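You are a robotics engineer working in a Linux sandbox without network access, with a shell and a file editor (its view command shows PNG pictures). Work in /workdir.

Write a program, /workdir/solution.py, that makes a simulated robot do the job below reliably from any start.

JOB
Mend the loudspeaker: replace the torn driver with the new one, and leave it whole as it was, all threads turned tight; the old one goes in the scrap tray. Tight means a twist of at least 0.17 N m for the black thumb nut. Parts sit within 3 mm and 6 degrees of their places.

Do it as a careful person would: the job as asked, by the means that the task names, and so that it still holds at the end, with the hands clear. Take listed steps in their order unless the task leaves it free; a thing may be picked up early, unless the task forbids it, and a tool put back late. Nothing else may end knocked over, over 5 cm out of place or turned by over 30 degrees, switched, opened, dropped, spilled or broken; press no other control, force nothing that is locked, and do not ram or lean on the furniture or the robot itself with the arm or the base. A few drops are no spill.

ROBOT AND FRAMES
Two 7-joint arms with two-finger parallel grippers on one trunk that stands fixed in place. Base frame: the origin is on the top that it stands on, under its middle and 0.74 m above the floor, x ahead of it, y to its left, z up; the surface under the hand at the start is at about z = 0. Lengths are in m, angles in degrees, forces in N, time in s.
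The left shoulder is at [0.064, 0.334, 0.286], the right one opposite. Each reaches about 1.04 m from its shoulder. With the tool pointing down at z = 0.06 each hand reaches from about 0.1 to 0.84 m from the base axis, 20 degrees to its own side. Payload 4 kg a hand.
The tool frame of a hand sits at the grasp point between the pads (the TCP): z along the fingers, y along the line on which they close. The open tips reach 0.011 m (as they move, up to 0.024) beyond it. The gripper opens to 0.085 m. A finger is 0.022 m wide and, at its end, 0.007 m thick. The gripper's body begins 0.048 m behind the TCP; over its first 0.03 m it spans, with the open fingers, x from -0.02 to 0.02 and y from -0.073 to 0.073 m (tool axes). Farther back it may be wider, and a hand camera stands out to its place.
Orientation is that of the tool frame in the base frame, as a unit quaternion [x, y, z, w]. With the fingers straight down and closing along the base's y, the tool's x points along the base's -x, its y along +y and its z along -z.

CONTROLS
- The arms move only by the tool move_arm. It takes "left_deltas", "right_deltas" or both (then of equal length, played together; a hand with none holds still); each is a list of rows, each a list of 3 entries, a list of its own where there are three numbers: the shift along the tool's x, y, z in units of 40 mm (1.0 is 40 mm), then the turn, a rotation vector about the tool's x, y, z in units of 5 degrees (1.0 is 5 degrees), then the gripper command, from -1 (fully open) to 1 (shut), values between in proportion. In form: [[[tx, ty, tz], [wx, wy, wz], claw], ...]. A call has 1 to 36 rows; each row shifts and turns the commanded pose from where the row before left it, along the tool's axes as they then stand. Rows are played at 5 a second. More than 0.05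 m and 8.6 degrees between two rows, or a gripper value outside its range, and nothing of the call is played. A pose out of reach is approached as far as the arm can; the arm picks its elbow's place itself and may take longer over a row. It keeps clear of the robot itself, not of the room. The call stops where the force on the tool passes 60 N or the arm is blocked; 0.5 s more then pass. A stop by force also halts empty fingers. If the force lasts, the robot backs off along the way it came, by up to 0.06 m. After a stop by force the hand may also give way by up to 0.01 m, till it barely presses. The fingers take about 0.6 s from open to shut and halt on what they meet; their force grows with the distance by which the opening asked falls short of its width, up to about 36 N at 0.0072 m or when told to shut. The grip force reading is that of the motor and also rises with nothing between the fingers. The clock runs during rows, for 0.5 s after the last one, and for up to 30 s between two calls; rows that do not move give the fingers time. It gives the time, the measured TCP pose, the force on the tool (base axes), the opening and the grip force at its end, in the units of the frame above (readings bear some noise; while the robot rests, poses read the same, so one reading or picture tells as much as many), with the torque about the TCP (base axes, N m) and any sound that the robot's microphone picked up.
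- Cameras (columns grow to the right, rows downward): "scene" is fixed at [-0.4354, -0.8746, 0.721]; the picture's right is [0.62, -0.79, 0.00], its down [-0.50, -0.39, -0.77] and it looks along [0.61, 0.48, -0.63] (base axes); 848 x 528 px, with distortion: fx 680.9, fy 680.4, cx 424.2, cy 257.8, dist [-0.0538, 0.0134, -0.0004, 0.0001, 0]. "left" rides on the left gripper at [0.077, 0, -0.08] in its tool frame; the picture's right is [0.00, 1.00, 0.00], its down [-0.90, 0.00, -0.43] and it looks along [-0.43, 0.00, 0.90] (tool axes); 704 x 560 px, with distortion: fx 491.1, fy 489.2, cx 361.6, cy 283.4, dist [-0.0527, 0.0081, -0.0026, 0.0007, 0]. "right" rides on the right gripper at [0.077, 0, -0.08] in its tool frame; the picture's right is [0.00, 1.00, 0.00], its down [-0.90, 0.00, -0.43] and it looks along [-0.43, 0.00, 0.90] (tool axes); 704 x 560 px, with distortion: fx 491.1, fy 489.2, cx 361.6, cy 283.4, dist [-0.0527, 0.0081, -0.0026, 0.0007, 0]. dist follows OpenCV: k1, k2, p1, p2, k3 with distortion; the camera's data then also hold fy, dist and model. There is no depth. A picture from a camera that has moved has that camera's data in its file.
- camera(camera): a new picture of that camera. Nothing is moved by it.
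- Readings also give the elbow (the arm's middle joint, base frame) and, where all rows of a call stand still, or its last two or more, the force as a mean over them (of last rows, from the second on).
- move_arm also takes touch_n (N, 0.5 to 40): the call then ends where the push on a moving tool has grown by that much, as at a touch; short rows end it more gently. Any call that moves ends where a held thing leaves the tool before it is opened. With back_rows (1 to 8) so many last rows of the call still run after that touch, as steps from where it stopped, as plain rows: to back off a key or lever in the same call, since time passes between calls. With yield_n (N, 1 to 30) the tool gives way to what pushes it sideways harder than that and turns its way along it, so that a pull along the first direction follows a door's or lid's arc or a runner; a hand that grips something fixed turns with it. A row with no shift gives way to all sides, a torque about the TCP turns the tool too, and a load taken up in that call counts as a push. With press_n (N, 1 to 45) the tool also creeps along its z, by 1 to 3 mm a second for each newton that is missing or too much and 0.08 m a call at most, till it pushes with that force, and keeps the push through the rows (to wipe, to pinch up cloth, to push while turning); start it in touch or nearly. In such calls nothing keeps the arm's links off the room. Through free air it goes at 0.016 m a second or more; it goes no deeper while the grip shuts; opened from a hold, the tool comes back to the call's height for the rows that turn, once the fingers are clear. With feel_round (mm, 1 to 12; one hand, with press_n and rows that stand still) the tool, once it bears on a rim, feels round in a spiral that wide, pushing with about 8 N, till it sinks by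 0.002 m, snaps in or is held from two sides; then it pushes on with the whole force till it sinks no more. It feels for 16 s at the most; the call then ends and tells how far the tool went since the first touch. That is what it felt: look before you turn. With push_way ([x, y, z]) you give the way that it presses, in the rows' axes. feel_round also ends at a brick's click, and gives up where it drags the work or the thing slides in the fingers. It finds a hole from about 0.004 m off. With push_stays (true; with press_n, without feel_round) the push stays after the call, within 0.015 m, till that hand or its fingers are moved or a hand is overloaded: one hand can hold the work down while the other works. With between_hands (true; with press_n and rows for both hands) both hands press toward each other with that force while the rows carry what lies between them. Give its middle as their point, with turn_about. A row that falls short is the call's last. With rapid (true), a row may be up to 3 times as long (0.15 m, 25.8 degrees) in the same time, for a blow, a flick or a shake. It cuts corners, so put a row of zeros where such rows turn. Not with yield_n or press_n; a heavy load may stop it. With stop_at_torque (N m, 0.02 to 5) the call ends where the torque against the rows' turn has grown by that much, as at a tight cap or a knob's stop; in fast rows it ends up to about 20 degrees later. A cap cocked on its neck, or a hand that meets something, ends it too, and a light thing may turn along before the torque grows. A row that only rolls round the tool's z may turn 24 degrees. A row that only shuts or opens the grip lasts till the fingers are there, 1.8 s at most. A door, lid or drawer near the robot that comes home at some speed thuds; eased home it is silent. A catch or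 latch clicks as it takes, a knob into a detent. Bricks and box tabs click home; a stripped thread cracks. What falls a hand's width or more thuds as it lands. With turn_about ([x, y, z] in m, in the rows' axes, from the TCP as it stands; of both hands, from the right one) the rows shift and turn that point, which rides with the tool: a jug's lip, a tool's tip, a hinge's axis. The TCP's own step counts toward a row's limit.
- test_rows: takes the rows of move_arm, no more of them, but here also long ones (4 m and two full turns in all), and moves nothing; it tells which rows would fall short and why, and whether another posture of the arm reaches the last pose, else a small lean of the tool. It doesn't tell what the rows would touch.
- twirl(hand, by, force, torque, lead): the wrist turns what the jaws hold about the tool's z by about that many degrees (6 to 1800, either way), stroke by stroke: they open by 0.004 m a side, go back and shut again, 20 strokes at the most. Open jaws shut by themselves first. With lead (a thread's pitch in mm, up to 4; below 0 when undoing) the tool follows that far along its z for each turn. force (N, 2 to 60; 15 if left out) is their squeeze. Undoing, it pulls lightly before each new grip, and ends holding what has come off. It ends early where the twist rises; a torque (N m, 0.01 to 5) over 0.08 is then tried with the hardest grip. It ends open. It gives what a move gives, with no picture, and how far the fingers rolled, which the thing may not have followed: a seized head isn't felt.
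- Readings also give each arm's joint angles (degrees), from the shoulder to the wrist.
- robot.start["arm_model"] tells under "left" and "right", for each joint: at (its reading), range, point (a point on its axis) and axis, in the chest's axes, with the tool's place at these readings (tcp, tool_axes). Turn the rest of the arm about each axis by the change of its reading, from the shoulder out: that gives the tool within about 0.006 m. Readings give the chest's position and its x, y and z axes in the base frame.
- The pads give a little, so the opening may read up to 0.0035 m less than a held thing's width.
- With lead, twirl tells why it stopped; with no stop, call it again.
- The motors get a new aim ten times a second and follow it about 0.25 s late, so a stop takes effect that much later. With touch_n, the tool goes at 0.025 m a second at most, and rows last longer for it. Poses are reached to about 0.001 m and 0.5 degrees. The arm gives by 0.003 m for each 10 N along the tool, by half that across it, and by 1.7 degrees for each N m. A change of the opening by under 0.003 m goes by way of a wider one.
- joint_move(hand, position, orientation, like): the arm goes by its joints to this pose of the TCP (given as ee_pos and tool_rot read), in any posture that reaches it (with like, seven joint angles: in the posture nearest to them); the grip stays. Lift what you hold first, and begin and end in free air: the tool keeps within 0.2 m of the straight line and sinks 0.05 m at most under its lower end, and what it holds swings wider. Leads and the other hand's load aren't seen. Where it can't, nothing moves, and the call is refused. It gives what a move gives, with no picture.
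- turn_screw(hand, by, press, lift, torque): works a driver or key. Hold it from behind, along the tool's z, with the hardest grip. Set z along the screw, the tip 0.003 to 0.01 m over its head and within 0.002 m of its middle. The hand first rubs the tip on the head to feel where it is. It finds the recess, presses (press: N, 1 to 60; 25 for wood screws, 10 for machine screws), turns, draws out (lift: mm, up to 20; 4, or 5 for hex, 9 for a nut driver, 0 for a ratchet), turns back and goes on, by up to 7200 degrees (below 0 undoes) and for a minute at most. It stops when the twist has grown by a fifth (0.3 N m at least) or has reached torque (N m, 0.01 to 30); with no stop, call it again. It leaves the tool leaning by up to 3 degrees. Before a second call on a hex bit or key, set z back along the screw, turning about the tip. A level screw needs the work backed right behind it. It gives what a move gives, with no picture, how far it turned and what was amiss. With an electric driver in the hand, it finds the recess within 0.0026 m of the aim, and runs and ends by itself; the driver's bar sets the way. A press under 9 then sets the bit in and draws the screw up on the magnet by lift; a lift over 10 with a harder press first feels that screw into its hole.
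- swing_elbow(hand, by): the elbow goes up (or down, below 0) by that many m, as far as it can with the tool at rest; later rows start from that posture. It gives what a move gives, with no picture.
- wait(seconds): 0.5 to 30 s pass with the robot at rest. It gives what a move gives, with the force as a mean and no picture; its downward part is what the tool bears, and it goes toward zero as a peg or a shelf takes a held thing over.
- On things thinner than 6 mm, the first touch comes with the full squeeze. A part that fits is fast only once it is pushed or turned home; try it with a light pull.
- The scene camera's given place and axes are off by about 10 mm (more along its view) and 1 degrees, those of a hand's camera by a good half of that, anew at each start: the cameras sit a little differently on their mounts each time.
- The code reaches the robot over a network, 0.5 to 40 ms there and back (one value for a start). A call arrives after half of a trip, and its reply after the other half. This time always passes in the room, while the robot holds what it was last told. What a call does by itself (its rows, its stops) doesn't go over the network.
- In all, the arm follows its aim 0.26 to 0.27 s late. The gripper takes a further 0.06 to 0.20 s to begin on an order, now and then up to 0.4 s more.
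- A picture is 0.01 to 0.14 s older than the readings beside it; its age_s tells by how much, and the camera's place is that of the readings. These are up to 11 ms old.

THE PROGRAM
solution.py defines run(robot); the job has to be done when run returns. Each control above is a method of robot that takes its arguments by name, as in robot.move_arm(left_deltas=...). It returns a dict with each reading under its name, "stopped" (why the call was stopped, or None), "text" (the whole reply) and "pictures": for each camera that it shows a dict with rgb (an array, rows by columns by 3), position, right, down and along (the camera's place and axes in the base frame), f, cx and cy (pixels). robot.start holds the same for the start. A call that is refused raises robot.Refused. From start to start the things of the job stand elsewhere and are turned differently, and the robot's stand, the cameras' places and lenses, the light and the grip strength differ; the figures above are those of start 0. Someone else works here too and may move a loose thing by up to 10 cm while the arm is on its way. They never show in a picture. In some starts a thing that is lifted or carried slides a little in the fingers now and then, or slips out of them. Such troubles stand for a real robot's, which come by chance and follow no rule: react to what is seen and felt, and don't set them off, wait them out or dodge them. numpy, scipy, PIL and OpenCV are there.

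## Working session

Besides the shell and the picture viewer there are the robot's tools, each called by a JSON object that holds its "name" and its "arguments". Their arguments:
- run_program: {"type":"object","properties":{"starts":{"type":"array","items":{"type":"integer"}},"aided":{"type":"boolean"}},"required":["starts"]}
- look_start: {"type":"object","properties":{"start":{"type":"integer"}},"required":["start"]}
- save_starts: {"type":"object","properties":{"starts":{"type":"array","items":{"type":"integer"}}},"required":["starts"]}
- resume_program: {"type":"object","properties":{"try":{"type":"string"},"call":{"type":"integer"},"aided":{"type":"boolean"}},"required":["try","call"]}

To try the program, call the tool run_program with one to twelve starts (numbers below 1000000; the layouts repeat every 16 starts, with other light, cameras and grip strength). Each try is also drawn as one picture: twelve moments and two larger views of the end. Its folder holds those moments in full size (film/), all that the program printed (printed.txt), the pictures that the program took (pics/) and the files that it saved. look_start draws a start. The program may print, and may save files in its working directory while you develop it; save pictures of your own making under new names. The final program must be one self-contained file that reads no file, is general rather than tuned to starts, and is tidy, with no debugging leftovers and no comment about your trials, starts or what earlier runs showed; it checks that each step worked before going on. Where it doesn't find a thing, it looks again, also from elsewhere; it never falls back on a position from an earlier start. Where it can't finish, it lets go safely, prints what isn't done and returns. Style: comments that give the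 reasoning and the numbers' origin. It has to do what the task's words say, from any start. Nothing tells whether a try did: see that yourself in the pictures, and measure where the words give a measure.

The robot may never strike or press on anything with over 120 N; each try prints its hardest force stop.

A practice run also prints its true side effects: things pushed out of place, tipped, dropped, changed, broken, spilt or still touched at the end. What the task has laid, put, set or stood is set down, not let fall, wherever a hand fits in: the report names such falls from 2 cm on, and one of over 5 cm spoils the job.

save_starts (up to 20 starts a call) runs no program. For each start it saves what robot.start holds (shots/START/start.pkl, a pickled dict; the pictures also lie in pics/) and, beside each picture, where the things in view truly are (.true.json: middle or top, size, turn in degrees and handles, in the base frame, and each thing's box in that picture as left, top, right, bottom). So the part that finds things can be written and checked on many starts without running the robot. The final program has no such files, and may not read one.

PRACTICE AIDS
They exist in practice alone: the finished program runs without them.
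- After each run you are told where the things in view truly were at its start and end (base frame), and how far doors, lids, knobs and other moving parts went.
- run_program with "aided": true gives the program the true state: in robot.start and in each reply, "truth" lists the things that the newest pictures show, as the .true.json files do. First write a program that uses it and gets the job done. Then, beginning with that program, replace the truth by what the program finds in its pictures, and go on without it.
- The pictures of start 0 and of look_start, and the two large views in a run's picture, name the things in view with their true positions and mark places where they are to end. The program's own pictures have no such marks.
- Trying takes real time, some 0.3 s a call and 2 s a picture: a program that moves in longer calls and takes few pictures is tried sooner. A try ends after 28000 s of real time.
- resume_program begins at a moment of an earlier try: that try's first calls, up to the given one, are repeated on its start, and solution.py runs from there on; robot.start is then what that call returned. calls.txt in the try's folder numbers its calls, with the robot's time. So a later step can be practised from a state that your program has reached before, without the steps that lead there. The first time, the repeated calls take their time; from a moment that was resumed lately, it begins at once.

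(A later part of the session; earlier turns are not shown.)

```bash
cd /workdir; cat dev/src/c_arm.py dev/src/d_bench.py
```

```text
# ---------------------------------------------------------------- the arms

# Link lengths are those of robot.start["arm_model"]. The elbow folds till the wrist is 0.243
# from the shoulder and stretches till it is 0.735; a few mm of that are left unused.
SHOULDER_Z, UPPER_ARM, FOREARM, HAND = 0.2858, 0.4208, 0.3143, 0.3095
NEAREST, FARTHEST = 0.250, 0.730
COLUMNS = {"left": np.array([0.06, 0.33]), "right": np.array([0.06, -0.33])}
CAMERA = np.array([0.077, 0, -0.0795])
CAMERA_AXES = np.array([[0, -0.903, -0.43], [1, 0, 0], [0, -0.43, 0.903]])
# Radii of balls that hold an arm: four each along upper arm, forearm and hand, and the camera.
BALLS = np.array([46, 46, 46, 70, 46, 46, 46, 50, 50, 60, 75, 60, 40]) / 1000
FULL_OPENING, FINGER_HALF = 0.085, 0.011
SPARE = 0.012    # how much wider than a part the fingers open for it
ROW_TURN = 8.0   # a row may turn the tool by 8.6 degrees


def finger_end(opening):
    """How far the finger ends stand beyond the TCP; they swing on links of 57 mm."""
    return np.sqrt(0.0571 ** 2 - (opening / 2 - 0.0049) ** 2) - 0.0334


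def hand_pieces(opening):
    """The hand as convex pieces in the tool frame; the two fingers come first."""
    end, inner, knuckle = finger_end(opening), opening / 2, 0.0635 + 0.13 * opening
    across = np.linspace(-FINGER_HALF, FINGER_HALF, 5)
    finger = np.concatenate([block(across, (inner, inner + thick), end - up) for up, thick in
                             ((0, 0.007), (0.007, 0.0075), (0.015, 0.0115), (0.026, 0.014), (0.038, 0.014))])
    links = np.r_[block((-0.014, 0.014), (inner - 0.004, inner + 0.027), end - 0.04),
                  block((-0.02, 0.02), (0.01, knuckle), (-0.05, -0.085))]
    body = np.r_[block((0.065, 0.1), (-0.02, 0.02), (-0.08, -0.115)),      # the camera
                 block(-0.058, (-0.025, 0.025), (-0.085, -0.122)),         # the cable box
                 block(0.085, (-0.047, 0, 0.047), (-0.145, -0.17)),        # the wrist's own camera
                 np.concatenate([circle(0.046, -up, count=8) for up in (0.1, 0.17, 0.24, HAND)])]
    return [finger, finger * (1, -1, 1), links, links * (1, -1, 1), body]


def placed(points, poses):
    """Points of the tool frame in the base frame, for each of some poses."""
    return np.einsum("pij,nj->pni", down(poses[:, 3], poses[:, 4]), points) + poses[:, None, :3]


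def raised(pose, by):
    return pose + np.array([0, 0, by, 0, 0])


def poses_with(point, at, yaw, tilt):
    """The poses that bring a point of the tool frame to at."""
    yaw, tilt = np.broadcast_arrays(np.atleast_1d(yaw), tilt)
    return np.c_[at - (down(yaw, tilt) @ np.asarray(point)[..., None])[..., 0], yaw, tilt]


@dataclass
class Hold:
    """How a part sits in the fingers: its foot in the tool frame, the tool's tilt at which it
    is upright, and its yaw less the tool's."""
    part: Part
    foot: np.ndarray
    tilt: float
    turn: float

    @classmethod
    def planned(cls, part, tilt, turn=0.0):
        """A tilted finger's corner dips, so it grips higher; but at least the part's top 5 mm."""
        kind = part.kind
        grip = np.clip(kind.floor + FINGER_HALF * abs(np.sin(np.radians(tilt))), kind.grip, kind.height - 0.005)
        return cls(part, UP * finger_end(kind.width) - down(0, tilt).T @ UP * grip, tilt, turn)

    def axes(self):
        return down(0, self.tilt).T @ spin(self.turn)

    def poses(self, foot, yaw):
        return poses_with(self.foot, foot, yaw, self.tilt)

    def points(self):
        kind = self.part.kind
        return drum(kind.radius, 0, kind.height)[::4] @ self.axes().T + self.foot


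def fit_hold(picture, hold, tool, place):
    """Correct a hold by a picture of the fingers; False if the part isn't seen in them."""
    kind = hold.part.kind
    middle = UP * kind.grip    # if it turns in the fingers, it does so about this point

    def pose(values):
        axes = tool @ down(0, values[3]).T @ spin(values[4])
        return axes, place + tool @ values[:3] - axes @ middle

    guess = np.r_[hold.foot + hold.axes() @ middle, hold.tilt, hold.turn]
    loose = np.array([0.003, 0.0005, 0.003, 3, 3 if kind is GRILLE else 1e-6])
    best, share = None, 0
    if kind is GRILLE:
        match = match_dots(picture, *pose(guess), 0.015)
        if match is not None:
            best, share = fit_dots(picture, pose, guess, loose, *match[2:]), 1
    else:
        # One picture tells depth poorly, so height and tilt are taken as they were gripped for
        # as long as that fits. Only then are they let loose, from several places.
        tries = [(guess, loose * (1, 1, 0.01, 0.01, 1))] + [
            (guess + (x, 0, z, 0, 0), loose) for z in (0, 0.004, -0.004, 0.008) for x in (0, 0.004, -0.004)]
        for start, leeway in tries:
            values, shares = fit(picture, kind.outlines, pose, start, leeway, 10)
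            if shares.mean() > share + 0.05:
                best, share = values, shares.mean()
            if share > 0.8:
                break
    if share < 0.55:
        return False
    hold.tilt, hold.turn = best[3:]
    hold.foot = best[:3] - hold.axes() @ middle
    return True


class Arm:
    """One arm. The robot takes steps from the pose that it was last told, which it does not
    report; aim is the estimate of it, kept true by the readings after each free move."""

    def __init__(self, robot, side):
        self.robot, self.side, self.column = robot, side, COLUMNS[side]
        self.hand = 1 if side == "right" else -1    # the arms' joints turn in mirror image
        self.mount = np.zeros(6)                    # the camera's true seat, once measured
        self.tone = None                            # the table's warmth in that camera
        self.bias = np.zeros(3)                     # what the hand's place is more than it reads
        self.hold = None
        self.refused = []                           # poses that are out of reach for now
        self.blocked = []                           # poses that it met something on the way to
        self.read(robot.start)
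        self.opening = min(self.width, FULL_OPENING)
        self.resync()

    def read(self, reply):
        self.place = np.array(reply[self.side + "_ee_pos"]) + self.bias
        self.axes = Rotation.from_quat(reply[self.side + "_tool_rot"]).as_matrix()
        self.width = reply[self.side + "_gripper_width"]
        self.joints = np.array(reply[self.side + "_joint angles"])
        self.elbow = np.array(reply[self.side + "_elbow"])
        self.force = np.array(reply[self.side + "_ft_force"])
        self.torque = reply[self.side + "_wrist_torque"][2]

    def read_camera(self, data):
        """The hand's place reads up to 1.5 mm off, alike for all poses near each other, but the
        place that comes with its camera's picture does not."""
        seen = np.c_[data["right"], data["down"], data["along"]] @ CAMERA_AXES.T
        self.axes = Rotation.from_matrix(seen).as_matrix()
        change = data["position"] - self.axes @ CAMERA - self.place
        self.bias, self.place, self.aim = self.bias + change, self.place + change, (self.aim[0] + change, self.aim[1])

    def measured(self):
        """The pose as read; of its yaws, 360 apart, the one that fits the last joint."""
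        rough = bearing(self.place[:2] - self.column) + self.hand * self.joints[6]
        yaw = rough + wrap(bearing(self.axes[:, 1]) + 90 - rough)
        return np.r_[self.place, yaw, np.degrees(np.arctan2(self.axes[:2, 2] @ heading(yaw), -self.axes[2, 2]))]

    def resync(self):
        self.pose, self.aim, self.trust = self.measured(), (self.place, self.axes), 1.0

    def outward(self, poses):
        return bearing(poses[..., :2] - self.column)

    def unwound(self, poses):
        """The same poses with the yaws that the last joint reaches from its middle."""
        poses = np.array(poses, float)
        poses[..., 3] = self.outward(poses) + wrap(poses[..., 3] - self.outward(poses))
        return poses

    def links(self, poses):
        """Shoulder, elbow (on top), wrist and TCP for each pose."""
        shoulder = np.r_[self.column, SHOULDER_Z]
        reach = poses[:, :3] - HAND * down(poses[:, 3], poses[:, 4])[:, :, 2] - shoulder
        span, out = length(reach), length(reach[:, :2])
        lift = np.arctan2(reach[:, 2], out) + np.arccos(np.clip(
            (span ** 2 + UPPER_ARM ** 2 - FOREARM ** 2) / (2 * span * UPPER_ARM), -1, 1))
        elbow = UPPER_ARM * np.c_[reach[:, :2] * (np.cos(lift) / out)[:, None], np.sin(lift)]
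        return np.stack([0 * reach, elbow, reach, poses[:, :3] - shoulder], 1) + shoulder

    def bones(self, poses):
        """For each pose, the middles of BALLS."""
        links, share = self.links(poses), np.linspace(0.25, 1, 4)[:, None]
        along = links[:, :-1, None] * (1 - share) + links[:, 1:, None] * share
        return np.concatenate([along.reshape(len(poses), 12, 3), placed(CAMERA[None] - UP * 0.03, poses)], 1)

    def strain(self, poses):
        """0 for poses that are easy for the arm, about 1 near its limits and inf beyond."""
        shoulder, elbow, wrist, tcp = np.moveaxis(self.links(poses), 1, 0)
        span = length(wrist - shoulder)
        bend = np.degrees(np.arccos(np.clip(((wrist - elbow) * (tcp - wrist)).sum(1) / FOREARM / HAND, -1, 1)))
        roll = np.abs(wrap(poses[:, 3] - self.outward(poses)))
        cost = (np.maximum(0.30 - span, 0) / 0.05 + np.maximum(span - 0.705, 0) / 0.025
                + np.maximum(25 - bend, 0) / 15 + (roll / 190) ** 4 + (poses[:, 4] / 30) ** 2)
        # The wrist bends by 117 degrees at most and rolls by 175, some of which a tilt uses up.
        able = ((span > NEAREST) & (span < FARTHEST) & (bend > 10) & (bend < 112)
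                & (roll < 161 - np.abs(poses[:, 4])) & (np.abs(self.outward(poses)) < 150))
        for shunned, price in ((self.refused, 5), (self.blocked, np.inf)):
            for pose in shunned:
                apart = length(np.c_[(poses - pose)[:, :3] / 0.06, wrap((poses - pose)[:, 3:]) / (40, 12)])
                cost += np.where(apart < 0.1, price, 0) + 3 * np.exp(-apart ** 2)
        return np.where(able, cost, np.inf)

    def refuse(self, poses, reason):
        self.refused += poses
        raise Replan(reason)

    def effort(self, poses):
        return 2 * length(poses[:, :3] - self.pose[:3]) + np.abs(poses[:, 3] - self.pose[3]) / 400

    def within_reach(self, poses):
        """The poses, raised or lowered as far as the elbow's range asks."""
        wrist = self.links(poses)[:, 2]
        out, high = length(wrist[:, :2] - self.column), wrist[:, 2] - SHOULDER_Z
        lowest = np.where(out < NEAREST + 0.01, np.sqrt(np.maximum((NEAREST + 0.01) ** 2 - out ** 2, 0)), -1)
        highest = np.sqrt(np.maximum((FARTHEST - 0.001) ** 2 - out ** 2, 0))
        return poses + np.outer(np.clip(high, lowest, highest) - high, np.eye(5)[2])

    def rows(self, poses):
        rows, (place, axes) = [], self.aim
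        claw = float(np.clip(1 - 2 * self.opening / FULL_OPENING, -1, 1))
        for pose in poses:
            ahead = down(pose[3], pose[4])
            turn = Rotation.from_matrix(axes.T @ ahead).as_rotvec(degrees=True)
            rows.append([np.round(axes.T @ (pose[:3] - place) / 0.04, 6).tolist(),
                         np.round(turn / 5, 6).tolist(), claw])
            place, axes = pose[:3], ahead
        return rows

    def first_short(self, poses):
        """The number of the first pose that the robot says it would not reach, or None."""
        reply = self.robot.test_rows(**{self.side + "_deltas": self.rows(poses)})
        short = re.search(r"fall short\D*(\d+)", reply["text"])
        return int(short.group(1)) - 1 if short else None

    def play(self, poses, **options):
        """One row for each pose. True if the touch or torque that options ask for ended it."""
        for first in range(0, len(poses), 36):
            chunk = poses[first:first + 36]
            reply = self.robot.move_arm(**{self.side + "_deltas": self.rows(chunk)}, **options)
            self.read(reply)
            if reply["stopped"]:
                self.resync()
                if "left the tool" in reply["stopped"]:
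                    raise Dropped("it left the fingers")
                if "asked" not in reply["stopped"] and "feel_round" not in options:
                    self.blocked.append(self.pose)
                    raise Trouble(reply["stopped"])
                if "touch_n" in options:    # the aim stays on the rows' line, which is upright
                    self.pose = np.r_[chunk[-1][:2], self.place[2], chunk[-1][3:]]
                    self.aim = self.pose[:3], down(*self.pose[3:])
                return True
            self.pose = np.array(chunk[-1])
            self.aim = self.pose[:3], down(*self.pose[3:])
        return False

    def astray(self):
        """Whether the hand is farther from its aim than loads and the last mm explain."""
        return (length(self.place - self.aim[0]) > 0.007
                or Rotation.from_matrix(self.aim[1].T @ self.axes).magnitude() > np.radians(3))

    def steps(self, corners, step, turn=ROW_TURN):
        """Poses through some corners; the first one only takes up the error of the aim."""
        poses, last = [self.pose], self.pose
        for corner in corners:
            change = corner - last
            count = int(max(length(change[:3]) / step, length(change[3:]) / turn) - 1e-6) + 1
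            poses += [last + change * (k + 1) / count for k in range(count)]
            last = corner
        return poses

    def move(self, *corners, step=0.04):
        """Go through free air, and rest long enough for a sharp, true picture."""
        self.play(self.steps(corners, step) + [corners[-1]] * 2)
        if self.astray():
            self.play([corners[-1]] * 4)
        if self.astray():
            self.resync()
            raise Trouble(f"the {self.side} arm fell short")
        # Each move ends a fresh half mm off, so a reading counts fully only after a stop.
        place, axes = self.aim
        error = Rotation.from_matrix(axes.T @ self.axes).as_rotvec()
        self.aim = (place + self.trust * (self.place - place),
                    axes @ Rotation.from_rotvec(self.trust * error).as_matrix())
        self.trust = max(0.3, self.trust / (1 + self.trust))

    def creep(self, z, step=0.0012, force=3.0):
        """Go straight up or down to height z; True if the tool met something on the way.
        A stop comes 0.26 s late, so rows of 1.2 mm add some 5 N to the force."""
        return self.play(self.steps([raised(self.pose, z - self.pose[2])], step), touch_n=force)

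    def feel_round(self):
        """Press lightly down and circle, till what bears on a rim sinks into its hole."""
        self.play([self.pose] * 2, press_n=5, feel_round=4, push_way=(-UP @ self.aim[1]).tolist())
        self.resync()

    def twist(self):
        """The torque about the upright. A reading scatters by 0.025 N m, so one that may be
        more than scatter is checked by five more."""
        readings = [self.torque]
        while len(readings) < 6 and abs(readings[0]) > 0.08:
            self.read(self.robot.wait(seconds=0.5))
            readings.append(self.torque)
        return abs(np.mean(readings))

    def grip(self, opening):
        if abs(opening - self.opening) > 1e-4:
            self.opening = opening
            self.aim, aim = (self.pose[:3], down(*self.pose[3:])), self.aim
            self.play([self.pose])    # a row of zeros lasts till the fingers are there
            self.aim = aim

    def grips(self, kind):
        return self.opening == 0 and -0.004 < self.width - kind.width < 0.003

    def raise_elbow(self):
        """An elbow that has drifted sideways sweeps over things; on top it is out of the way."""
        if length(self.elbow - self.links(self.pose[None])[0, 1]) > 0.1:
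            self.read(self.robot.swing_elbow(hand=self.side, by=0.4))
            self.resync()

    def upright(self):
        """The pose, on the hand's side of the column, in which the upper arm stands upright."""
        outward = self.outward(self.pose)
        return np.r_[self.column + FOREARM * heading(outward), SHOULDER_Z + UPPER_ARM - HAND, outward, 0]

    def untwist(self):
        """Turn the first and the third joint against each other, which moves only the upright
        upper arm, till the third is at its middle."""
        self.read(self.robot.joint_move(
            hand=self.side, position=(self.place - self.bias).tolist(),
            orientation=Rotation.from_matrix(self.axes).as_quat().tolist(),
            like=[self.hand * float(self.outward(self.pose)), 0, 0, 90, 0, 90, 0]))
        self.resync()

    def covers(self):
        """The arm's links as convex pieces, to be left out of other cameras' pictures."""
        joints = [np.r_[self.column, 0.06], np.r_[self.column, SHOULDER_Z], self.elbow,
                  self.place - HAND * self.axes[:, 2], self.place - 0.08 * self.axes[:, 2]]
        ball = np.concatenate([circle(np.cos(a), np.sin(a), count=10) for a in np.radians([-60, -20, 20, 60])])
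        return [np.r_[a + radius * ball, b + radius * ball]
                for a, b, radius in zip(joints, joints[1:], (0.06, 0.075, 0.07, 0.09))]


# ---------------------------------------------------------------- what is known of the table

CELL, LEVEL = 0.01, 0.035
CORNER = np.array([-0.6, -1.1])
CELLS = block(*[np.arange(count) * CELL + start for count, start in zip((165, 220), CORNER)], 0).reshape(165, 220, 3)
LEVELS = 8       # 0.28 in all; the leaflet, which is the tallest thing, is 0.265 high
HIGH = 0.33      # at this height of the TCP the hand and its load pass over everything
PROBES = np.concatenate([circle(radius, 0, at) for radius in (0.08, 0.12, 0.16, 0.2, 0.25)
                         for at in (*COLUMNS.values(), (0, 0))])


def from_post(points, at, radius, top):
    return np.maximum(length(points[..., :2] - at[:2]) - radius, points[..., 2] - top)


def from_edges(points, pose, half):
    return (np.abs((points[..., :2] - pose[:2]) @ spin(pose[2])[:2, :2]) - half).max(-1)


def from_pole(points):
    """The pole between the arms leans back by 15 degrees."""
    lean = np.clip(points[..., 2] - 0.08, 0, 0.8) * np.tan(np.radians(15))
    return np.hypot(points[..., 0] + lean, points[..., 1]) - 0.025


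def from_stands(points):
    """Distance to the arms' columns, and to the pole with its foot and bracket."""
    return np.min([*(from_post(points, at, 0.047, 0.34) for at in COLUMNS.values()),
                   from_pole(points), from_post(points, np.zeros(2), 0.047, 0.07),
                   np.maximum(from_edges(points, np.array([-0.03, 0, 0]), (0.095, 0.033)), points[..., 2] - 0.12)], 0)


def signed_distance(inside):
    return CELL * (ndimage.distance_transform_edt(inside) - ndimage.distance_transform_edt(~inside))


def cell_of(points):
    index = np.clip(np.rint((points[..., :2] - CORNER) / CELL).astype(int), 0, np.array(CELLS.shape[:2]) - 1)
    return index[..., 0], index[..., 1]


class Bench:
    """Where the things of the job are, and a map of the rest: the space that a camera has
    looked through onto bare table is empty, and all other space is suspect."""

    def __init__(self, open_spots):
        self.nuts = [Part(f"nut {k + 1}", NUT, np.r_[stud, NUT.seat]) for k, stud in enumerate(STUDS)]
        self.grille = Part("the grille", GRILLE, UP * GRILLE.seat)
        self.ring = Part("the spacer ring", RING, UP * RING.seat)
        self.torn = Part("the torn driver", DRIVER, UP * DRIVER.seat)
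        self.new = Part("the new driver", DRIVER, UP * DRIVER.seat, mounted=False)
        self.parts = [*self.nuts, self.grille, self.ring, self.torn, self.new]
        self.cabinet = self.tray = None    # each (x, y, yaw)
        self.open_spots = open_spots       # places that are known to be clear of the wall
        self.empty = np.zeros((LEVELS, *CELLS.shape[:2]), bool)
        self.shunned = []                  # spots that turned out not to be bare
        self.refresh()

    def in_cabinet(self, socket):
        return np.r_[self.cabinet[:2], 0] + spin(self.cabinet[2]) @ socket

    def set_cabinet(self, pose):
        self.cabinet = pose
        for part in self.parts:
            if part.mounted:
                part.foot, part.yaw = self.in_cabinet(part.socket), pose[2]

    def loose(self):
        return [part for part in self.parts if not part.mounted and part.foot is not None]

    def carve(self, picture, table):
        for level in range(LEVELS):
            self.empty[level] |= picture.sample(table, CELLS + UP * level * LEVEL) > 0

    def footprints(self, margin):
        """The cells on or beside the things whose shape is known."""
        near = from_stands(CELLS + UP * 0.05) < margin
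        if self.cabinet is not None:
            near |= from_edges(CELLS, self.cabinet, CABINET_HALF + 0.014) < margin
        if self.tray is not None:
            near |= from_edges(CELLS, self.tray, TRAY_HALF) < margin
        for part in self.loose():
            near |= from_post(CELLS, part.foot, part.kind.radius, 1) < margin
        return near

    def refresh(self):
        """Work out, level by level, how far each cell is from suspect space."""
        self.bare = ndimage.binary_opening(ndimage.binary_closing(self.empty[0]), iterations=2)
        # Over all things only the wall is in the way, and it lies beyond the table's edge.
        # A hand, which is 0.08 wide each way, fits where it started and over the job's things.
        roomy = [*COLUMNS.values(), *self.open_spots, *(part.foot for part in self.loose())]
        room = [circle(0.08, 0, at[:2], 12)[:, :2] for at in roomy + [self.tray] * (self.tray is not None)]
        known = self.footprints(0.025)
        if self.cabinet is not None:
            patches, _ = ndimage.label(self.bare | known)
            self.bare &= patches == patches[cell_of(self.cabinet)]
            room += [circle(0.18, 0, self.cabinet[:2], 12)[:, :2], CELLS[self.bare][:, :2]]
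        corners = np.stack(cell_of(np.concatenate(room))[::-1], 1).astype(np.int32)
        room = cv2.fillConvexPoly(np.zeros(CELLS.shape[:2], np.uint8), cv2.convexHull(corners), 1) > 0
        # Things stand on the table, so what is empty low down is empty higher up as well.
        clear = np.logical_or.accumulate(self.empty | known, 0)
        self.leeway = np.array([signed_distance(ndimage.binary_closing(level, iterations=2) & room)
                                for level in clear] + [signed_distance(room)])

    def suspicion(self, points):
        """How near some points come to suspect space: 0 at 2 cm from it, 1 at 3 cm within."""
        level = np.clip((points[..., 2] / LEVEL).astype(int), 0, LEVELS)
        return np.maximum(0.02 - self.leeway[(level, *cell_of(points))].min(-1), 0) / 0.05

    def gaps(self, points, but):
        """For each known thing but one, how far the points are from it."""
        yield points[..., 2]
        if self.cabinet is not None:
            yield np.maximum(from_edges(points, self.cabinet, CABINET_HALF), points[..., 2] - CABINET_TOP)
            yield from_post(points, self.in_cabinet(np.array([0, -0.06, 0])), 0.028, 0.045)    # terminals
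            # A stud is thin enough to pass between the hand's points, so it is taken larger.
            for stud in STUDS:
                yield from_post(points, self.in_cabinet(np.r_[stud, 0]), 0.006, STUD_TOP + 0.008)
        if self.tray is not None:
            yield np.maximum(np.abs(from_edges(points, self.tray, TRAY_HALF - 0.003)) - 0.004,
                             points[..., 2] - TRAY_RIM)
        for part in self.parts:
            # Ring and driver lie within the studs, and the fingers go round them.
            if part is not but and part.foot is not None and (not part.mounted or part.kind in (NUT, GRILLE)):
                radius = GRILLE.width / 2 if part.kind is GRILLE and part.mounted else part.kind.radius
                yield from_post(points, part.foot, radius, part.foot[2] + part.kind.height)

    def beyond(self, poses):
        """How far the hand stands out of the room that is known to be clear of the wall."""
        points = placed(np.concatenate(hand_pieces(FULL_OPENING)), np.array(poses))
        return np.maximum(-self.leeway[(LEVELS, *cell_of(points))].min(1) - 0.015, 0)

    def hazard(self, poses, opening, but=None, load=None, venture=0.0):
        """The cost of the hand's nearness to things at each pose, inf where it would touch.
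        load is points, in the tool frame, of what it carries; venture is how far it may be
        beyond the known room if nothing else will do."""
        if not len(poses):
            return np.zeros(0)
        points = placed(np.concatenate(hand_pieces(opening) + ([] if load is None else [load])), poses)
        stands = from_stands(points).min(1)
        cost = np.where(stands > 0.004, 2 * (np.maximum(0.06 - stands, 0) / 0.04) ** 2, np.inf)
        for gap in self.gaps(points, but):
            gap = gap.min(1)
            cost += np.where(gap > 0.0008, (np.maximum(0.02 - gap, 0) / 0.02) ** 2, np.inf)
        beyond = self.beyond(poses)
        return np.where(beyond > venture, np.inf, cost + 2 * self.suspicion(points) + 20 * (beyond > 0))

    def screens(self, eyes, target):
        """For some places of a camera, whether cabinet or robot would hide target."""
        points = target + (eyes - target)[:, None] * np.linspace(0.1, 1, 12)[:, None]
        hidden = from_stands(points) < 0.02
        if self.cabinet is not None and from_edges(target, self.cabinet, CABINET_HALF) > 0:
            hidden |= (from_edges(points, self.cabinet, CABINET_HALF) < 0.02) & (points[..., 2] < 0.12)
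        return hidden.any(1)

    def spots(self, kind):
        """Bare places to park a part, and what speaks against each: little room round it, a
        long way from the cabinet, or something unknown in between (the leaflet's far side)."""
        rim = signed_distance(self.bare | self.footprints(0.02))[::2, ::2].ravel() - kind.radius
        room = signed_distance(~self.footprints(0))[::2, ::2].ravel() - kind.radius
        cells = CELLS[::2, ::2].reshape(-1, 3)
        good = self.bare[::2, ::2].ravel() & (rim > 0.015) & (room > 0.025)
        for spot in self.shunned:
            good &= length(cells - spot) > 0.05
        cells, rim, room = cells[good], rim[good], room[good]
        way = np.r_[self.cabinet[:2], 0] - cells
        between = self.leeway[0][cell_of(cells[:, None] + way[:, None] * np.linspace(0, 1, 20)[:, None])].min(1)
        cost = (np.maximum(0.07 - rim, 0) / 0.03 + np.maximum(0.06 - room, 0) / 0.02
                + np.maximum(0.14 - from_stands(cells), 0) / 0.04 + 3 * length(way) + np.maximum(-between, 0) / 0.01)
        chosen = []
        for index in np.argsort(cost):
            if len(chosen) < 40 and (length(cells[chosen] - cells[index]) > 0.035).all():
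                chosen.append(index)
        return cells[chosen], cost[chosen]
```

```bash
cd /workdir; cat dev/src/e_pilot.py dev/src/f_scout.py
```

```text
# ---------------------------------------------------------------- getting about

def persist(action):
    """Plan and try an action until the robot agrees that its poses are in reach."""
    for _ in range(25):
        try:
            return action()
        except Replan:
            pass
    raise NoWay("no arm gets there")


class Pilot:
    """Takes the hands from place to place, clear of the things and of each other."""

    def __init__(self, robot):
        self.robot = robot
        self.arms = [Arm(robot, side) for side in COLUMNS]
        self.busy = None    # the arm that moved last
        self.bench = Bench([arm.place[:2] for arm in self.arms]
                           + [np.array(robot.start["pictures"]["scene"]["position"][:2])])

    def other(self, arm):
        return self.arms[arm is self.arms[0]]

    def cost(self, arm, poses, opening, **options):
        """What speaks against each pose: the arm's strain, the hand or the elbow being near
        things, and the arm being near the pole or the other arm's shoulder."""
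        cost = arm.strain(poses)
        able = np.isfinite(cost)
        links = arm.links(poses[able])
        apart = length(links[:, 2, :2] - self.other(arm).column)
        cost[able] += (self.bench.hazard(poses[able], opening, **options)
                       + 0.5 * self.bench.suspicion(links[:, 1:2]) + (np.maximum(0.25 - apart, 0) / 0.1) ** 2
                       + (np.maximum(0.17 - from_pole(arm.bones(poses[able])).min(1), 0) / 0.06) ** 2)
        return cost

    def crowding(self, arm, poses, others):
        """The cost of an arm's nearness, at each pose, to the other arm at any of its poses."""
        own, theirs = arm.bones(np.array(poses)), self.other(arm).bones(np.array(others))
        gaps = np.min([cKDTree(theirs[:, k]).query(own)[0] - radius for k, radius in enumerate(BALLS)], 0) - BALLS
        return np.where(gaps.min(1) > 0.012, ((np.maximum(0.15 - gaps, 0) / 0.05) ** 2).mean(1), np.inf)

    def route(self, arm, start, goal, others=()):
        """The way up, round the arm's column and down again, no higher than it has to be, and
        clear of the other arm if that has to stay in some poses."""
        def polar(pose):
            outward = arm.outward(pose)
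            return np.r_[length(pose[:2] - arm.column), outward, pose[2], pose[3] - outward, pose[4]]

        apart = length(goal[:3] - start[:3])
        share = np.linspace(0, 1, int(max(apart / 0.025, length(goal[3:] - start[3:]) / 6)) + 2)[:, None]
        # The hand turns in the middle of the way, since there may be little room at its ends.
        late = np.clip(1.5 * share - 0.25, 0, 1)
        radius, angle, z, roll, tilt = (polar(start) + np.c_[share, share, share, late, late]
                                        * (polar(goal) - polar(start))).T
        swell = np.minimum(1.3 * np.sin(np.pi * share[:, 0]), 1)
        load = arm.hold.points() if arm.hold else None
        venture = 1.5 * self.bench.beyond([start, goal]).max()
        best, least = None, np.inf
        # At 0.2 the hand and its load pass over cabinet and nuts.
        for height in (0, 0.2, 0.26, HIGH)[int(apart > 0.03):]:
            for bulge in (0, 0.06, -0.06, 0.12, -0.12, 0.2, -0.2):
                detour, out = 4 * height + 5 * abs(bulge), radius + bulge * swell
                if detour >= least or out.min() < min(radius.min(), 0.15):
                    continue
                way = arm.within_reach(np.c_[arm.column + out[:, None] * heading(angle),
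                                             np.maximum(z, height), roll + angle, tilt])
                hazard = self.bench.hazard(way, arm.width, load=load, venture=venture)
                if others:
                    hazard += self.crowding(arm, way, others)
                if np.isinf(hazard[0]):    # it has to get away from where it is
                    hazard[:np.isfinite(hazard).argmax()] = 5
                cost = hazard + 0.3 * np.minimum(arm.strain(way), 20)
                if detour + (cost.max() + cost.mean()) / 2 < least:
                    best, least = [*way, way[-1], goal], detour + (cost.max() + cost.mean()) / 2
        if best is None:
            arm.refuse([goal], "no way is clear")
        return [best[0], *best]    # the doubled poses keep the arm from cutting the corners

    def drive(self, arm, way, onward=()):
        """Go along a way, if it and the poses that are to follow are in reach."""
        legs = [leg for leg in (way, list(onward)) if leg]
        rows = [(leg[k], leg[-1]) for leg in legs
                for k in np.unique(np.linspace(0, len(leg) - 1, 36 // len(legs)).astype(int))]
        short = arm.first_short([pose for pose, _ in rows])
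        if short is not None:
            arm.refuse(rows[short], "the robot would fall short")
        arm.trust = 1.0    # a small error in the aim's axes adds up over a long way
        beyond = self.bench.beyond(way)
        sure = np.r_[beyond > beyond[0] + 0.005, True].argmax()    # the rest is gone by touch
        try:
            arm.move(*way[:sure])
            # Loads and scatter make up 4 N at the most.
            if length(arm.force) > 10 or (way[sure:] and arm.play(arm.steps(way[sure:], 0.002), touch_n=4)):
                raise Trouble(f"the {arm.side} hand touches something")
        except Dropped:
            raise
        except Trouble:
            arm.blocked.append(way[-1])
            arm.resync()
            gone = length(np.array(way)[:, :3] - arm.place).argmin()
            arm.move(*way[gone::-1][:6])
            raise
        arm.raise_elbow()

    def make_room(self, arm, poses):
        """Take the other arm aside if these poses come near it; False if it finds no place."""
        idle = self.other(arm)
        angle, radius, z = block(np.arange(-120, 121, 10), (0.24, 0.31, 0.38, 0.46, 0.55), (HIGH, 0.42)).T
        stands = np.r_[[idle.pose], np.c_[idle.column + radius[:, None] * heading(angle), z, angle, 0 * z]]
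        crowding = self.crowding(idle, stands, poses)
        if crowding[0] < 0.2:
            return True
        cost = 2 * crowding + 0.5 * self.cost(idle, stands, idle.width, venture=0.12) + 0.3 * idle.effort(stands)
        cost[0] = min(cost[0], 2 * crowding[0] + 3) - 0.5
        for index in np.argsort(cost)[:25]:
            if cost[index] < cost[0]:
                with suppress(Replan):
                    self.drive(idle, self.route(idle, idle.pose, stands[index], [arm.pose]))
                    return True
        return np.isfinite(cost[0])

    def travel(self, arm, goal, onward=()):
        """Go to goal, with the other arm out of the way of that and of the poses to follow."""
        # Working close to its column, an arm may end up with two joints half a turn round,
        # near their ends. From there much is out of its reach.
        if abs(arm.joints[2]) > 100 and length(goal[:3] - arm.pose[:3]) > 0.08:
            with suppress(Replan, self.robot.Refused):
                self.go(arm, arm.upright())
                arm.untwist()
        self.go(arm, goal, onward)

    def go(self, arm, goal, onward=()):
        def drive_to(pose, then=()):
            self.drive(arm, self.route(arm, arm.pose, pose, [self.other(arm).pose]), then)

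        def has_room():
            return self.make_room(arm, [*self.route(arm, arm.pose, goal)[3:], *onward])
        if not has_room():
            with suppress(Replan):    # this arm may itself be what bars the other's way
                drive_to(arm.upright())
            if not has_room():
                arm.refuse([goal], "the other arm is in the way")
        drive_to(goal, onward)
        self.busy = arm

    def rise(self, arm, z):
        """Go straight up to height z, or as far as the arm reaches."""
        if arm.pose[2] < z:
            arm.move(arm.within_reach(raised(arm.pose, z - arm.pose[2])[None])[0], step=0.02)


# ---------------------------------------------------------------- finding things

def camera_poses(target, yaws, tilts, distances, sides=0):
    """Tool poses that show target at some distances, and some focal lengths to the side. It is
    held a little above the picture's middle, clear of the fingers."""
    yaw, tilt, distance, side = np.stack(np.meshgrid(yaws, tilts, distances, sides), -1).reshape(-1, 4).T
    sight = np.c_[side, np.full(len(side), -0.06), np.ones(len(side))] * distance[:, None]
    return poses_with(CAMERA + sight @ CAMERA_AXES.T, target, yaw, tilt), np.c_[distance, side]


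class Scout(Pilot):
    """Finds the things of the job in the cameras' pictures, and finds them again."""

    def hide_arms(self, picture, pieces):
        """The links' shapes are rough, so what has a colour within them is not hidden."""
        picture.hidden |= picture.cover(pieces) & ~(picture.wood | picture.red | picture.yellow)

    def look(self, arm):
        picture = Picture(self.robot.camera(camera=arm.side)["pictures"][arm.side], arm.mount)
        arm.read_camera(picture.data)
        self.hide_arms(picture, arm.covers()[:1] + self.other(arm).covers())
        picture.hidden |= picture.cover([piece @ arm.axes.T + arm.place for piece in hand_pieces(arm.width)[:4]])
        return picture

    def hints(self, thing):
        """Where the scene camera, which is good to a few cm, sees something like it."""
        picture = Picture(self.robot.camera(camera="scene")["pictures"]["scene"])
        self.hide_arms(picture, [piece for arm in self.arms for piece in arm.covers()])
        tone = table_tone([picture], PROBES)
        if tone is None:
            return []
        table, middle = picture.table(tone), np.array([0.15, 0])
        if thing is self.bench.new:
            return [spot for spot in seeds(picture, picture.yellow, 0.032, 0.036, middle, 0.85, 0.3)
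                    if picture.sample(table, circle(0.06, 0, spot), 0.5).mean() > 0.3][:3]
        outline, colour, period = (BOX, picture.wood, 90) if thing is BOX else (TRAY, picture.red, 180)
        return [pose[:2] for _, pose in find_boxes(picture, outline, colour, table, middle, 0.85, period)[:3]]

    def view(self, target, distances, lowest=0.0):
        """Take a hand's camera to where it sees target well; returns the arm and its picture."""
        poses, _ = camera_poses(target, np.arange(-180, 180, 15), (-15, 0, 12, 25, 35), distances)
        poses = poses[poses[:, 2] >= lowest]
        against = 5 * self.bench.screens(placed(CAMERA[None], poses)[:, 0], target) - poses[:, 4] / 25
        holding = [arm for arm in self.arms if arm.hold]

        def go():
            options = []
            for arm in holding or self.arms:
                own = arm.unwound(poses)
                # A change of arms takes time; the first to work is the one that is nearer.
                change = 4 * (arm is not self.busy) if self.busy else 20 * length(target[:2] - arm.column)
                cost = self.cost(arm, own, arm.width) + arm.effort(own) + against + change
                options.append((cost.min(), arm, own[cost.argmin()]))
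            cost, arm, pose = min(options, key=lambda option: option[0])
            if np.isinf(cost):
                raise NoWay("no camera gets there")
            self.travel(arm, pose)
            return arm, self.look(arm)
        return persist(go)

    def roam(self, spots):
        """Pictures from high above some spots, each with its bare table, which goes on the map."""
        for spot in spots:
            target = np.r_[spot[:2], 0]
            if from_stands(target) < 0.02:
                continue
            try:
                arm, picture = self.view(target, (0.44, 0.48, 0.54), HIGH)
            except NoWay:
                continue
            if arm.tone is None:
                probes = [circle(radius, 0, spot[:2]) for radius in (0.1, 0.14, 0.18)]
                arm.tone = table_tone([picture], np.concatenate([PROBES, *probes]))
            if arm.tone is not None:
                table = picture.table(arm.tone)
                self.bench.carve(picture, table)
                yield picture, table

    def search(self, thing, last):
        """Pictures of ever more places where a thing may be: where it was, where the scene
        camera hints at it, and all round the cabinet (or the robot, if that isn't known)."""
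        def spots():
            if last is not None:
                yield last
            hints = self.hints(thing) if thing in (BOX, TRAY, self.bench.new) else []
            yield from hints
            for spot in hints[:1] if last is None else [last]:
                yield from circle(0.12, 0, spot[:2], 4)
            if self.bench.cabinet is None:
                for arm in self.arms:
                    yield from arm.column + 0.22 * heading(arm.outward(arm.pose) + np.array([0, 55, -55, -110, 110]))
            else:
                for radius, count in ((0.2, 6), (0.38, 10)):
                    yield from circle(radius, 0, self.bench.cabinet[:2], count)
        return self.roam(spots())

    def see_cabinet(self, picture):
        pose, shares = fit(picture, [BOX], standing(0), self.bench.cabinet, (0.01, 0.01, 5))
        if shares[0] > 0.55:
            self.bench.set_cabinet(pose)
        return shares[0] > 0.55

    def see_tray(self, picture):
        pose, shares = fit(picture, [TRAY], standing(0), self.bench.tray, (0.01, 0.01, 5))
        if shares[0] > 0.55:
            self.bench.tray = pose
        return shares[0] > 0.55

    def see_part(self, picture, part):
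        seen = fit_part(picture, part.kind, part.foot, part.yaw)
        if seen is not None:
            part.foot, part.yaw = seen
        return seen is not None

    def see_hold(self, arm, picture):
        """Measure how the part sits in the fingers, and keep it out of the rest of the picture."""
        hold = arm.hold
        if not arm.grips(hold.part.kind) or not fit_hold(picture, hold, arm.axes, arm.place):
            raise Dropped(f"{hold.part.name} is not in the fingers as it should be")
        axes, foot = arm.axes @ hold.axes(), arm.place + arm.axes @ hold.foot
        pieces = hold.part.kind.outlines[0].pieces + [MAGNET] * (hold.part.kind is DRIVER)
        picture.hidden |= picture.cover([piece @ axes.T + foot for piece in pieces])

    def find_cabinet(self):
        bench = self.bench
        for picture, table in self.search(BOX, bench.cabinet):
            for _, guess in find_boxes(picture, BOX, picture.wood, table, picture.place, 0.5, 90):
                # The camera may still be 1 cm off its given place, so the height is left open.
                pose, shares = fit(picture, [BOX], standing(0), np.r_[guess, 0], (0.01, 0.01, 8, 0.008))
                # The box looks the same from four sides; only one has no wood where the studs are.
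                feet = np.concatenate([circle(0.001, CABINET_TOP + 0.002, stud, 6) for stud in STUDS])
                wood = [picture.sample(picture.wood, feet @ spin(pose[2] + turn).T + pose[[0, 1, 3]], 0.5).mean()
                        for turn in (0, 90, 180, 270)]
                if shares[0] > 0.55 and abs(pose[3]) < 0.025 and np.diff(np.sort(wood))[0] > 0.2:
                    bench.set_cabinet(pose[:3] + (0, 0, 90 * np.argmin(wood)))
                    bench.refresh()
                    return
        raise Trouble("the cabinet is not to be seen")

    def spot_tray(self, picture, table):
        for _, guess in find_boxes(picture, TRAY, picture.red, table, picture.place, 0.5, 180):
            pose, shares = fit(picture, [TRAY], standing(0), np.r_[guess, 0], (0.01, 0.01, 8, 0.008))
            if shares[0] > 0.55 and abs(pose[3]) < 0.025:
                self.bench.tray = pose[:3]
                return True
        return False

    def find_tray(self):
        if not any(self.spot_tray(*seen) for seen in self.search(TRAY, self.bench.tray)):
            raise Trouble("the scrap tray is not to be seen")
        self.bench.refresh()

    def likely(self, picture, table, part, near, reach):
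        """Spots with something like the part on them and table round them, the nearest first."""
        bench, kind = self.bench, part.kind
        others = [other for other in bench.loose() if other is not part]

        def allowed(points):
            free = from_edges(points, bench.cabinet, CABINET_HALF) > 0
            for other in others:
                free &= length(points[:, :2] - other.foot[:2]) > other.kind.radius
            if part is bench.new:
                return free
            return free & bench.bare[cell_of(points)] & (from_edges(points, bench.tray, TRAY_HALF) > 0)

        image, z, size = {bench.new: (picture.yellow, 0.032, 0.036), bench.ring: (picture.red, 0.01, 0.06)}.get(
            part, (~table, 0.7 * kind.height, kind.width * 1.3))
        spots = [spot for spot in seeds(picture, image, z, size, near, reach, 0.35, allowed)
                 if picture.sample(table, circle(kind.radius + 0.025, 0, spot), 0.5).mean() > 0.3]
        return sorted(spots, key=lambda spot: length(spot - near[:2]))

    def find_part(self, part, near):
        """Find a loose part that isn't where it was thought to be, and look at it closely."""
        part.foot, part.last, tried = None, near, []
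        for picture, table in self.search(part, near):
            for spot in self.likely(picture, table, part, picture.place if near is None else near, 0.4)[:4]:
                if any(length(spot - other) < 0.02 for other in tried):
                    continue
                tried.append(spot)
                try:
                    arm, close = self.view(np.r_[spot, 0.02], (0.2, 0.24, 0.28))
                except NoWay:
                    continue
                table = close.table(arm.tone) if arm.tone is not None else close.smooth
                for guess in [*self.likely(close, table, part, spot, 0.025)[:1], spot]:
                    seen = fit_part(close, part.kind, np.r_[guess, 0], part.yaw)
                    if seen is not None:
                        part.foot, part.yaw = seen
                        self.bench.refresh()
                        return
        raise Trouble(f"{part.name} is not to be seen")

    def calibrate(self, arm):
        """Find the camera's true seat, which is some 6 mm and 0.6 degrees from the given one:
        look at the grille's holes from very different places, and make the views agree."""
        grille = self.bench.grille
        poses, sights = camera_poses(grille.foot + UP * GRILLE.height, np.arange(-180, 180, 15),
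                                     (-12, 0, 15, 30), (0.14, 0.22), (-0.25, 0, 0.25))
        poses = arm.unwound(poses)
        cost = self.cost(arm, poses, arm.width)
        good = cost < cost.min() + 3
        poses, traits = poses[good], np.c_[poses[:, 3:] / (70, 30), sights / (0.06, 0.5)][good]
        chosen = [cost[good].argmin()] if good.any() else []
        while 0 < len(chosen) < 8:
            chosen.append(length(traits[:, None] - traits[chosen]).min(1).argmax())
        views = []
        for pose in sorted(poses[chosen], key=lambda pose: pose[3] * np.sign(poses[:, 3].mean() - arm.pose[3])):
            try:
                self.travel(arm, pose)
            except Replan:
                continue
            picture = self.look(arm)
            match = match_dots(picture, spin(grille.yaw), grille.foot, 0.035)
            if match is not None:
                views.append((picture, *match[2:]))
        if len(views) < 5:
            raise Trouble(f"the {arm.side} camera has too few views of the grille")
        leeway = np.r_[np.full(3, 0.006), np.full(3, 0.01), 0.02, 0.02, 10]
        guess = np.r_[np.zeros(6), grille.foot[:2], grille.yaw]

        def errors(scaled):
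            values, misses = guess + scaled * leeway, [scaled]
            axes, foot = standing(grille.foot[2])(values[6:])
            for picture, points, pixels in views:
                picture.remount(values[:6])
                misses.append((picture.pixel(points @ axes.T + foot) - pixels).ravel())
            return np.concatenate(misses)

        best = least_squares(errors, np.zeros(9), loss="soft_l1", f_scale=0.5)
        if best.fun.std() > 1:    # px; a third of that is usual
            raise Trouble("the grille moved while it was looked at")
        arm.mount = (best.x * leeway)[:6]

    def survey(self):
        """Find cabinet, tray and new driver, and the bare table between them."""
        bench = self.bench
        self.find_cabinet()
        if not self.busy.mount.any():
            self.calibrate(self.busy)
        driver = []
        for picture, table in self.roam([bench.cabinet, *circle(0.2, 0, bench.cabinet[:2], 6)]):
            self.see_cabinet(picture)
            if bench.tray is None:
                self.spot_tray(picture, table)
            driver += self.likely(picture, table, bench.new, bench.cabinet, 0.5)
            bench.refresh()
        if bench.tray is None:
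            self.find_tray()
        self.find_part(bench.new, driver[0] if driver else None)
```

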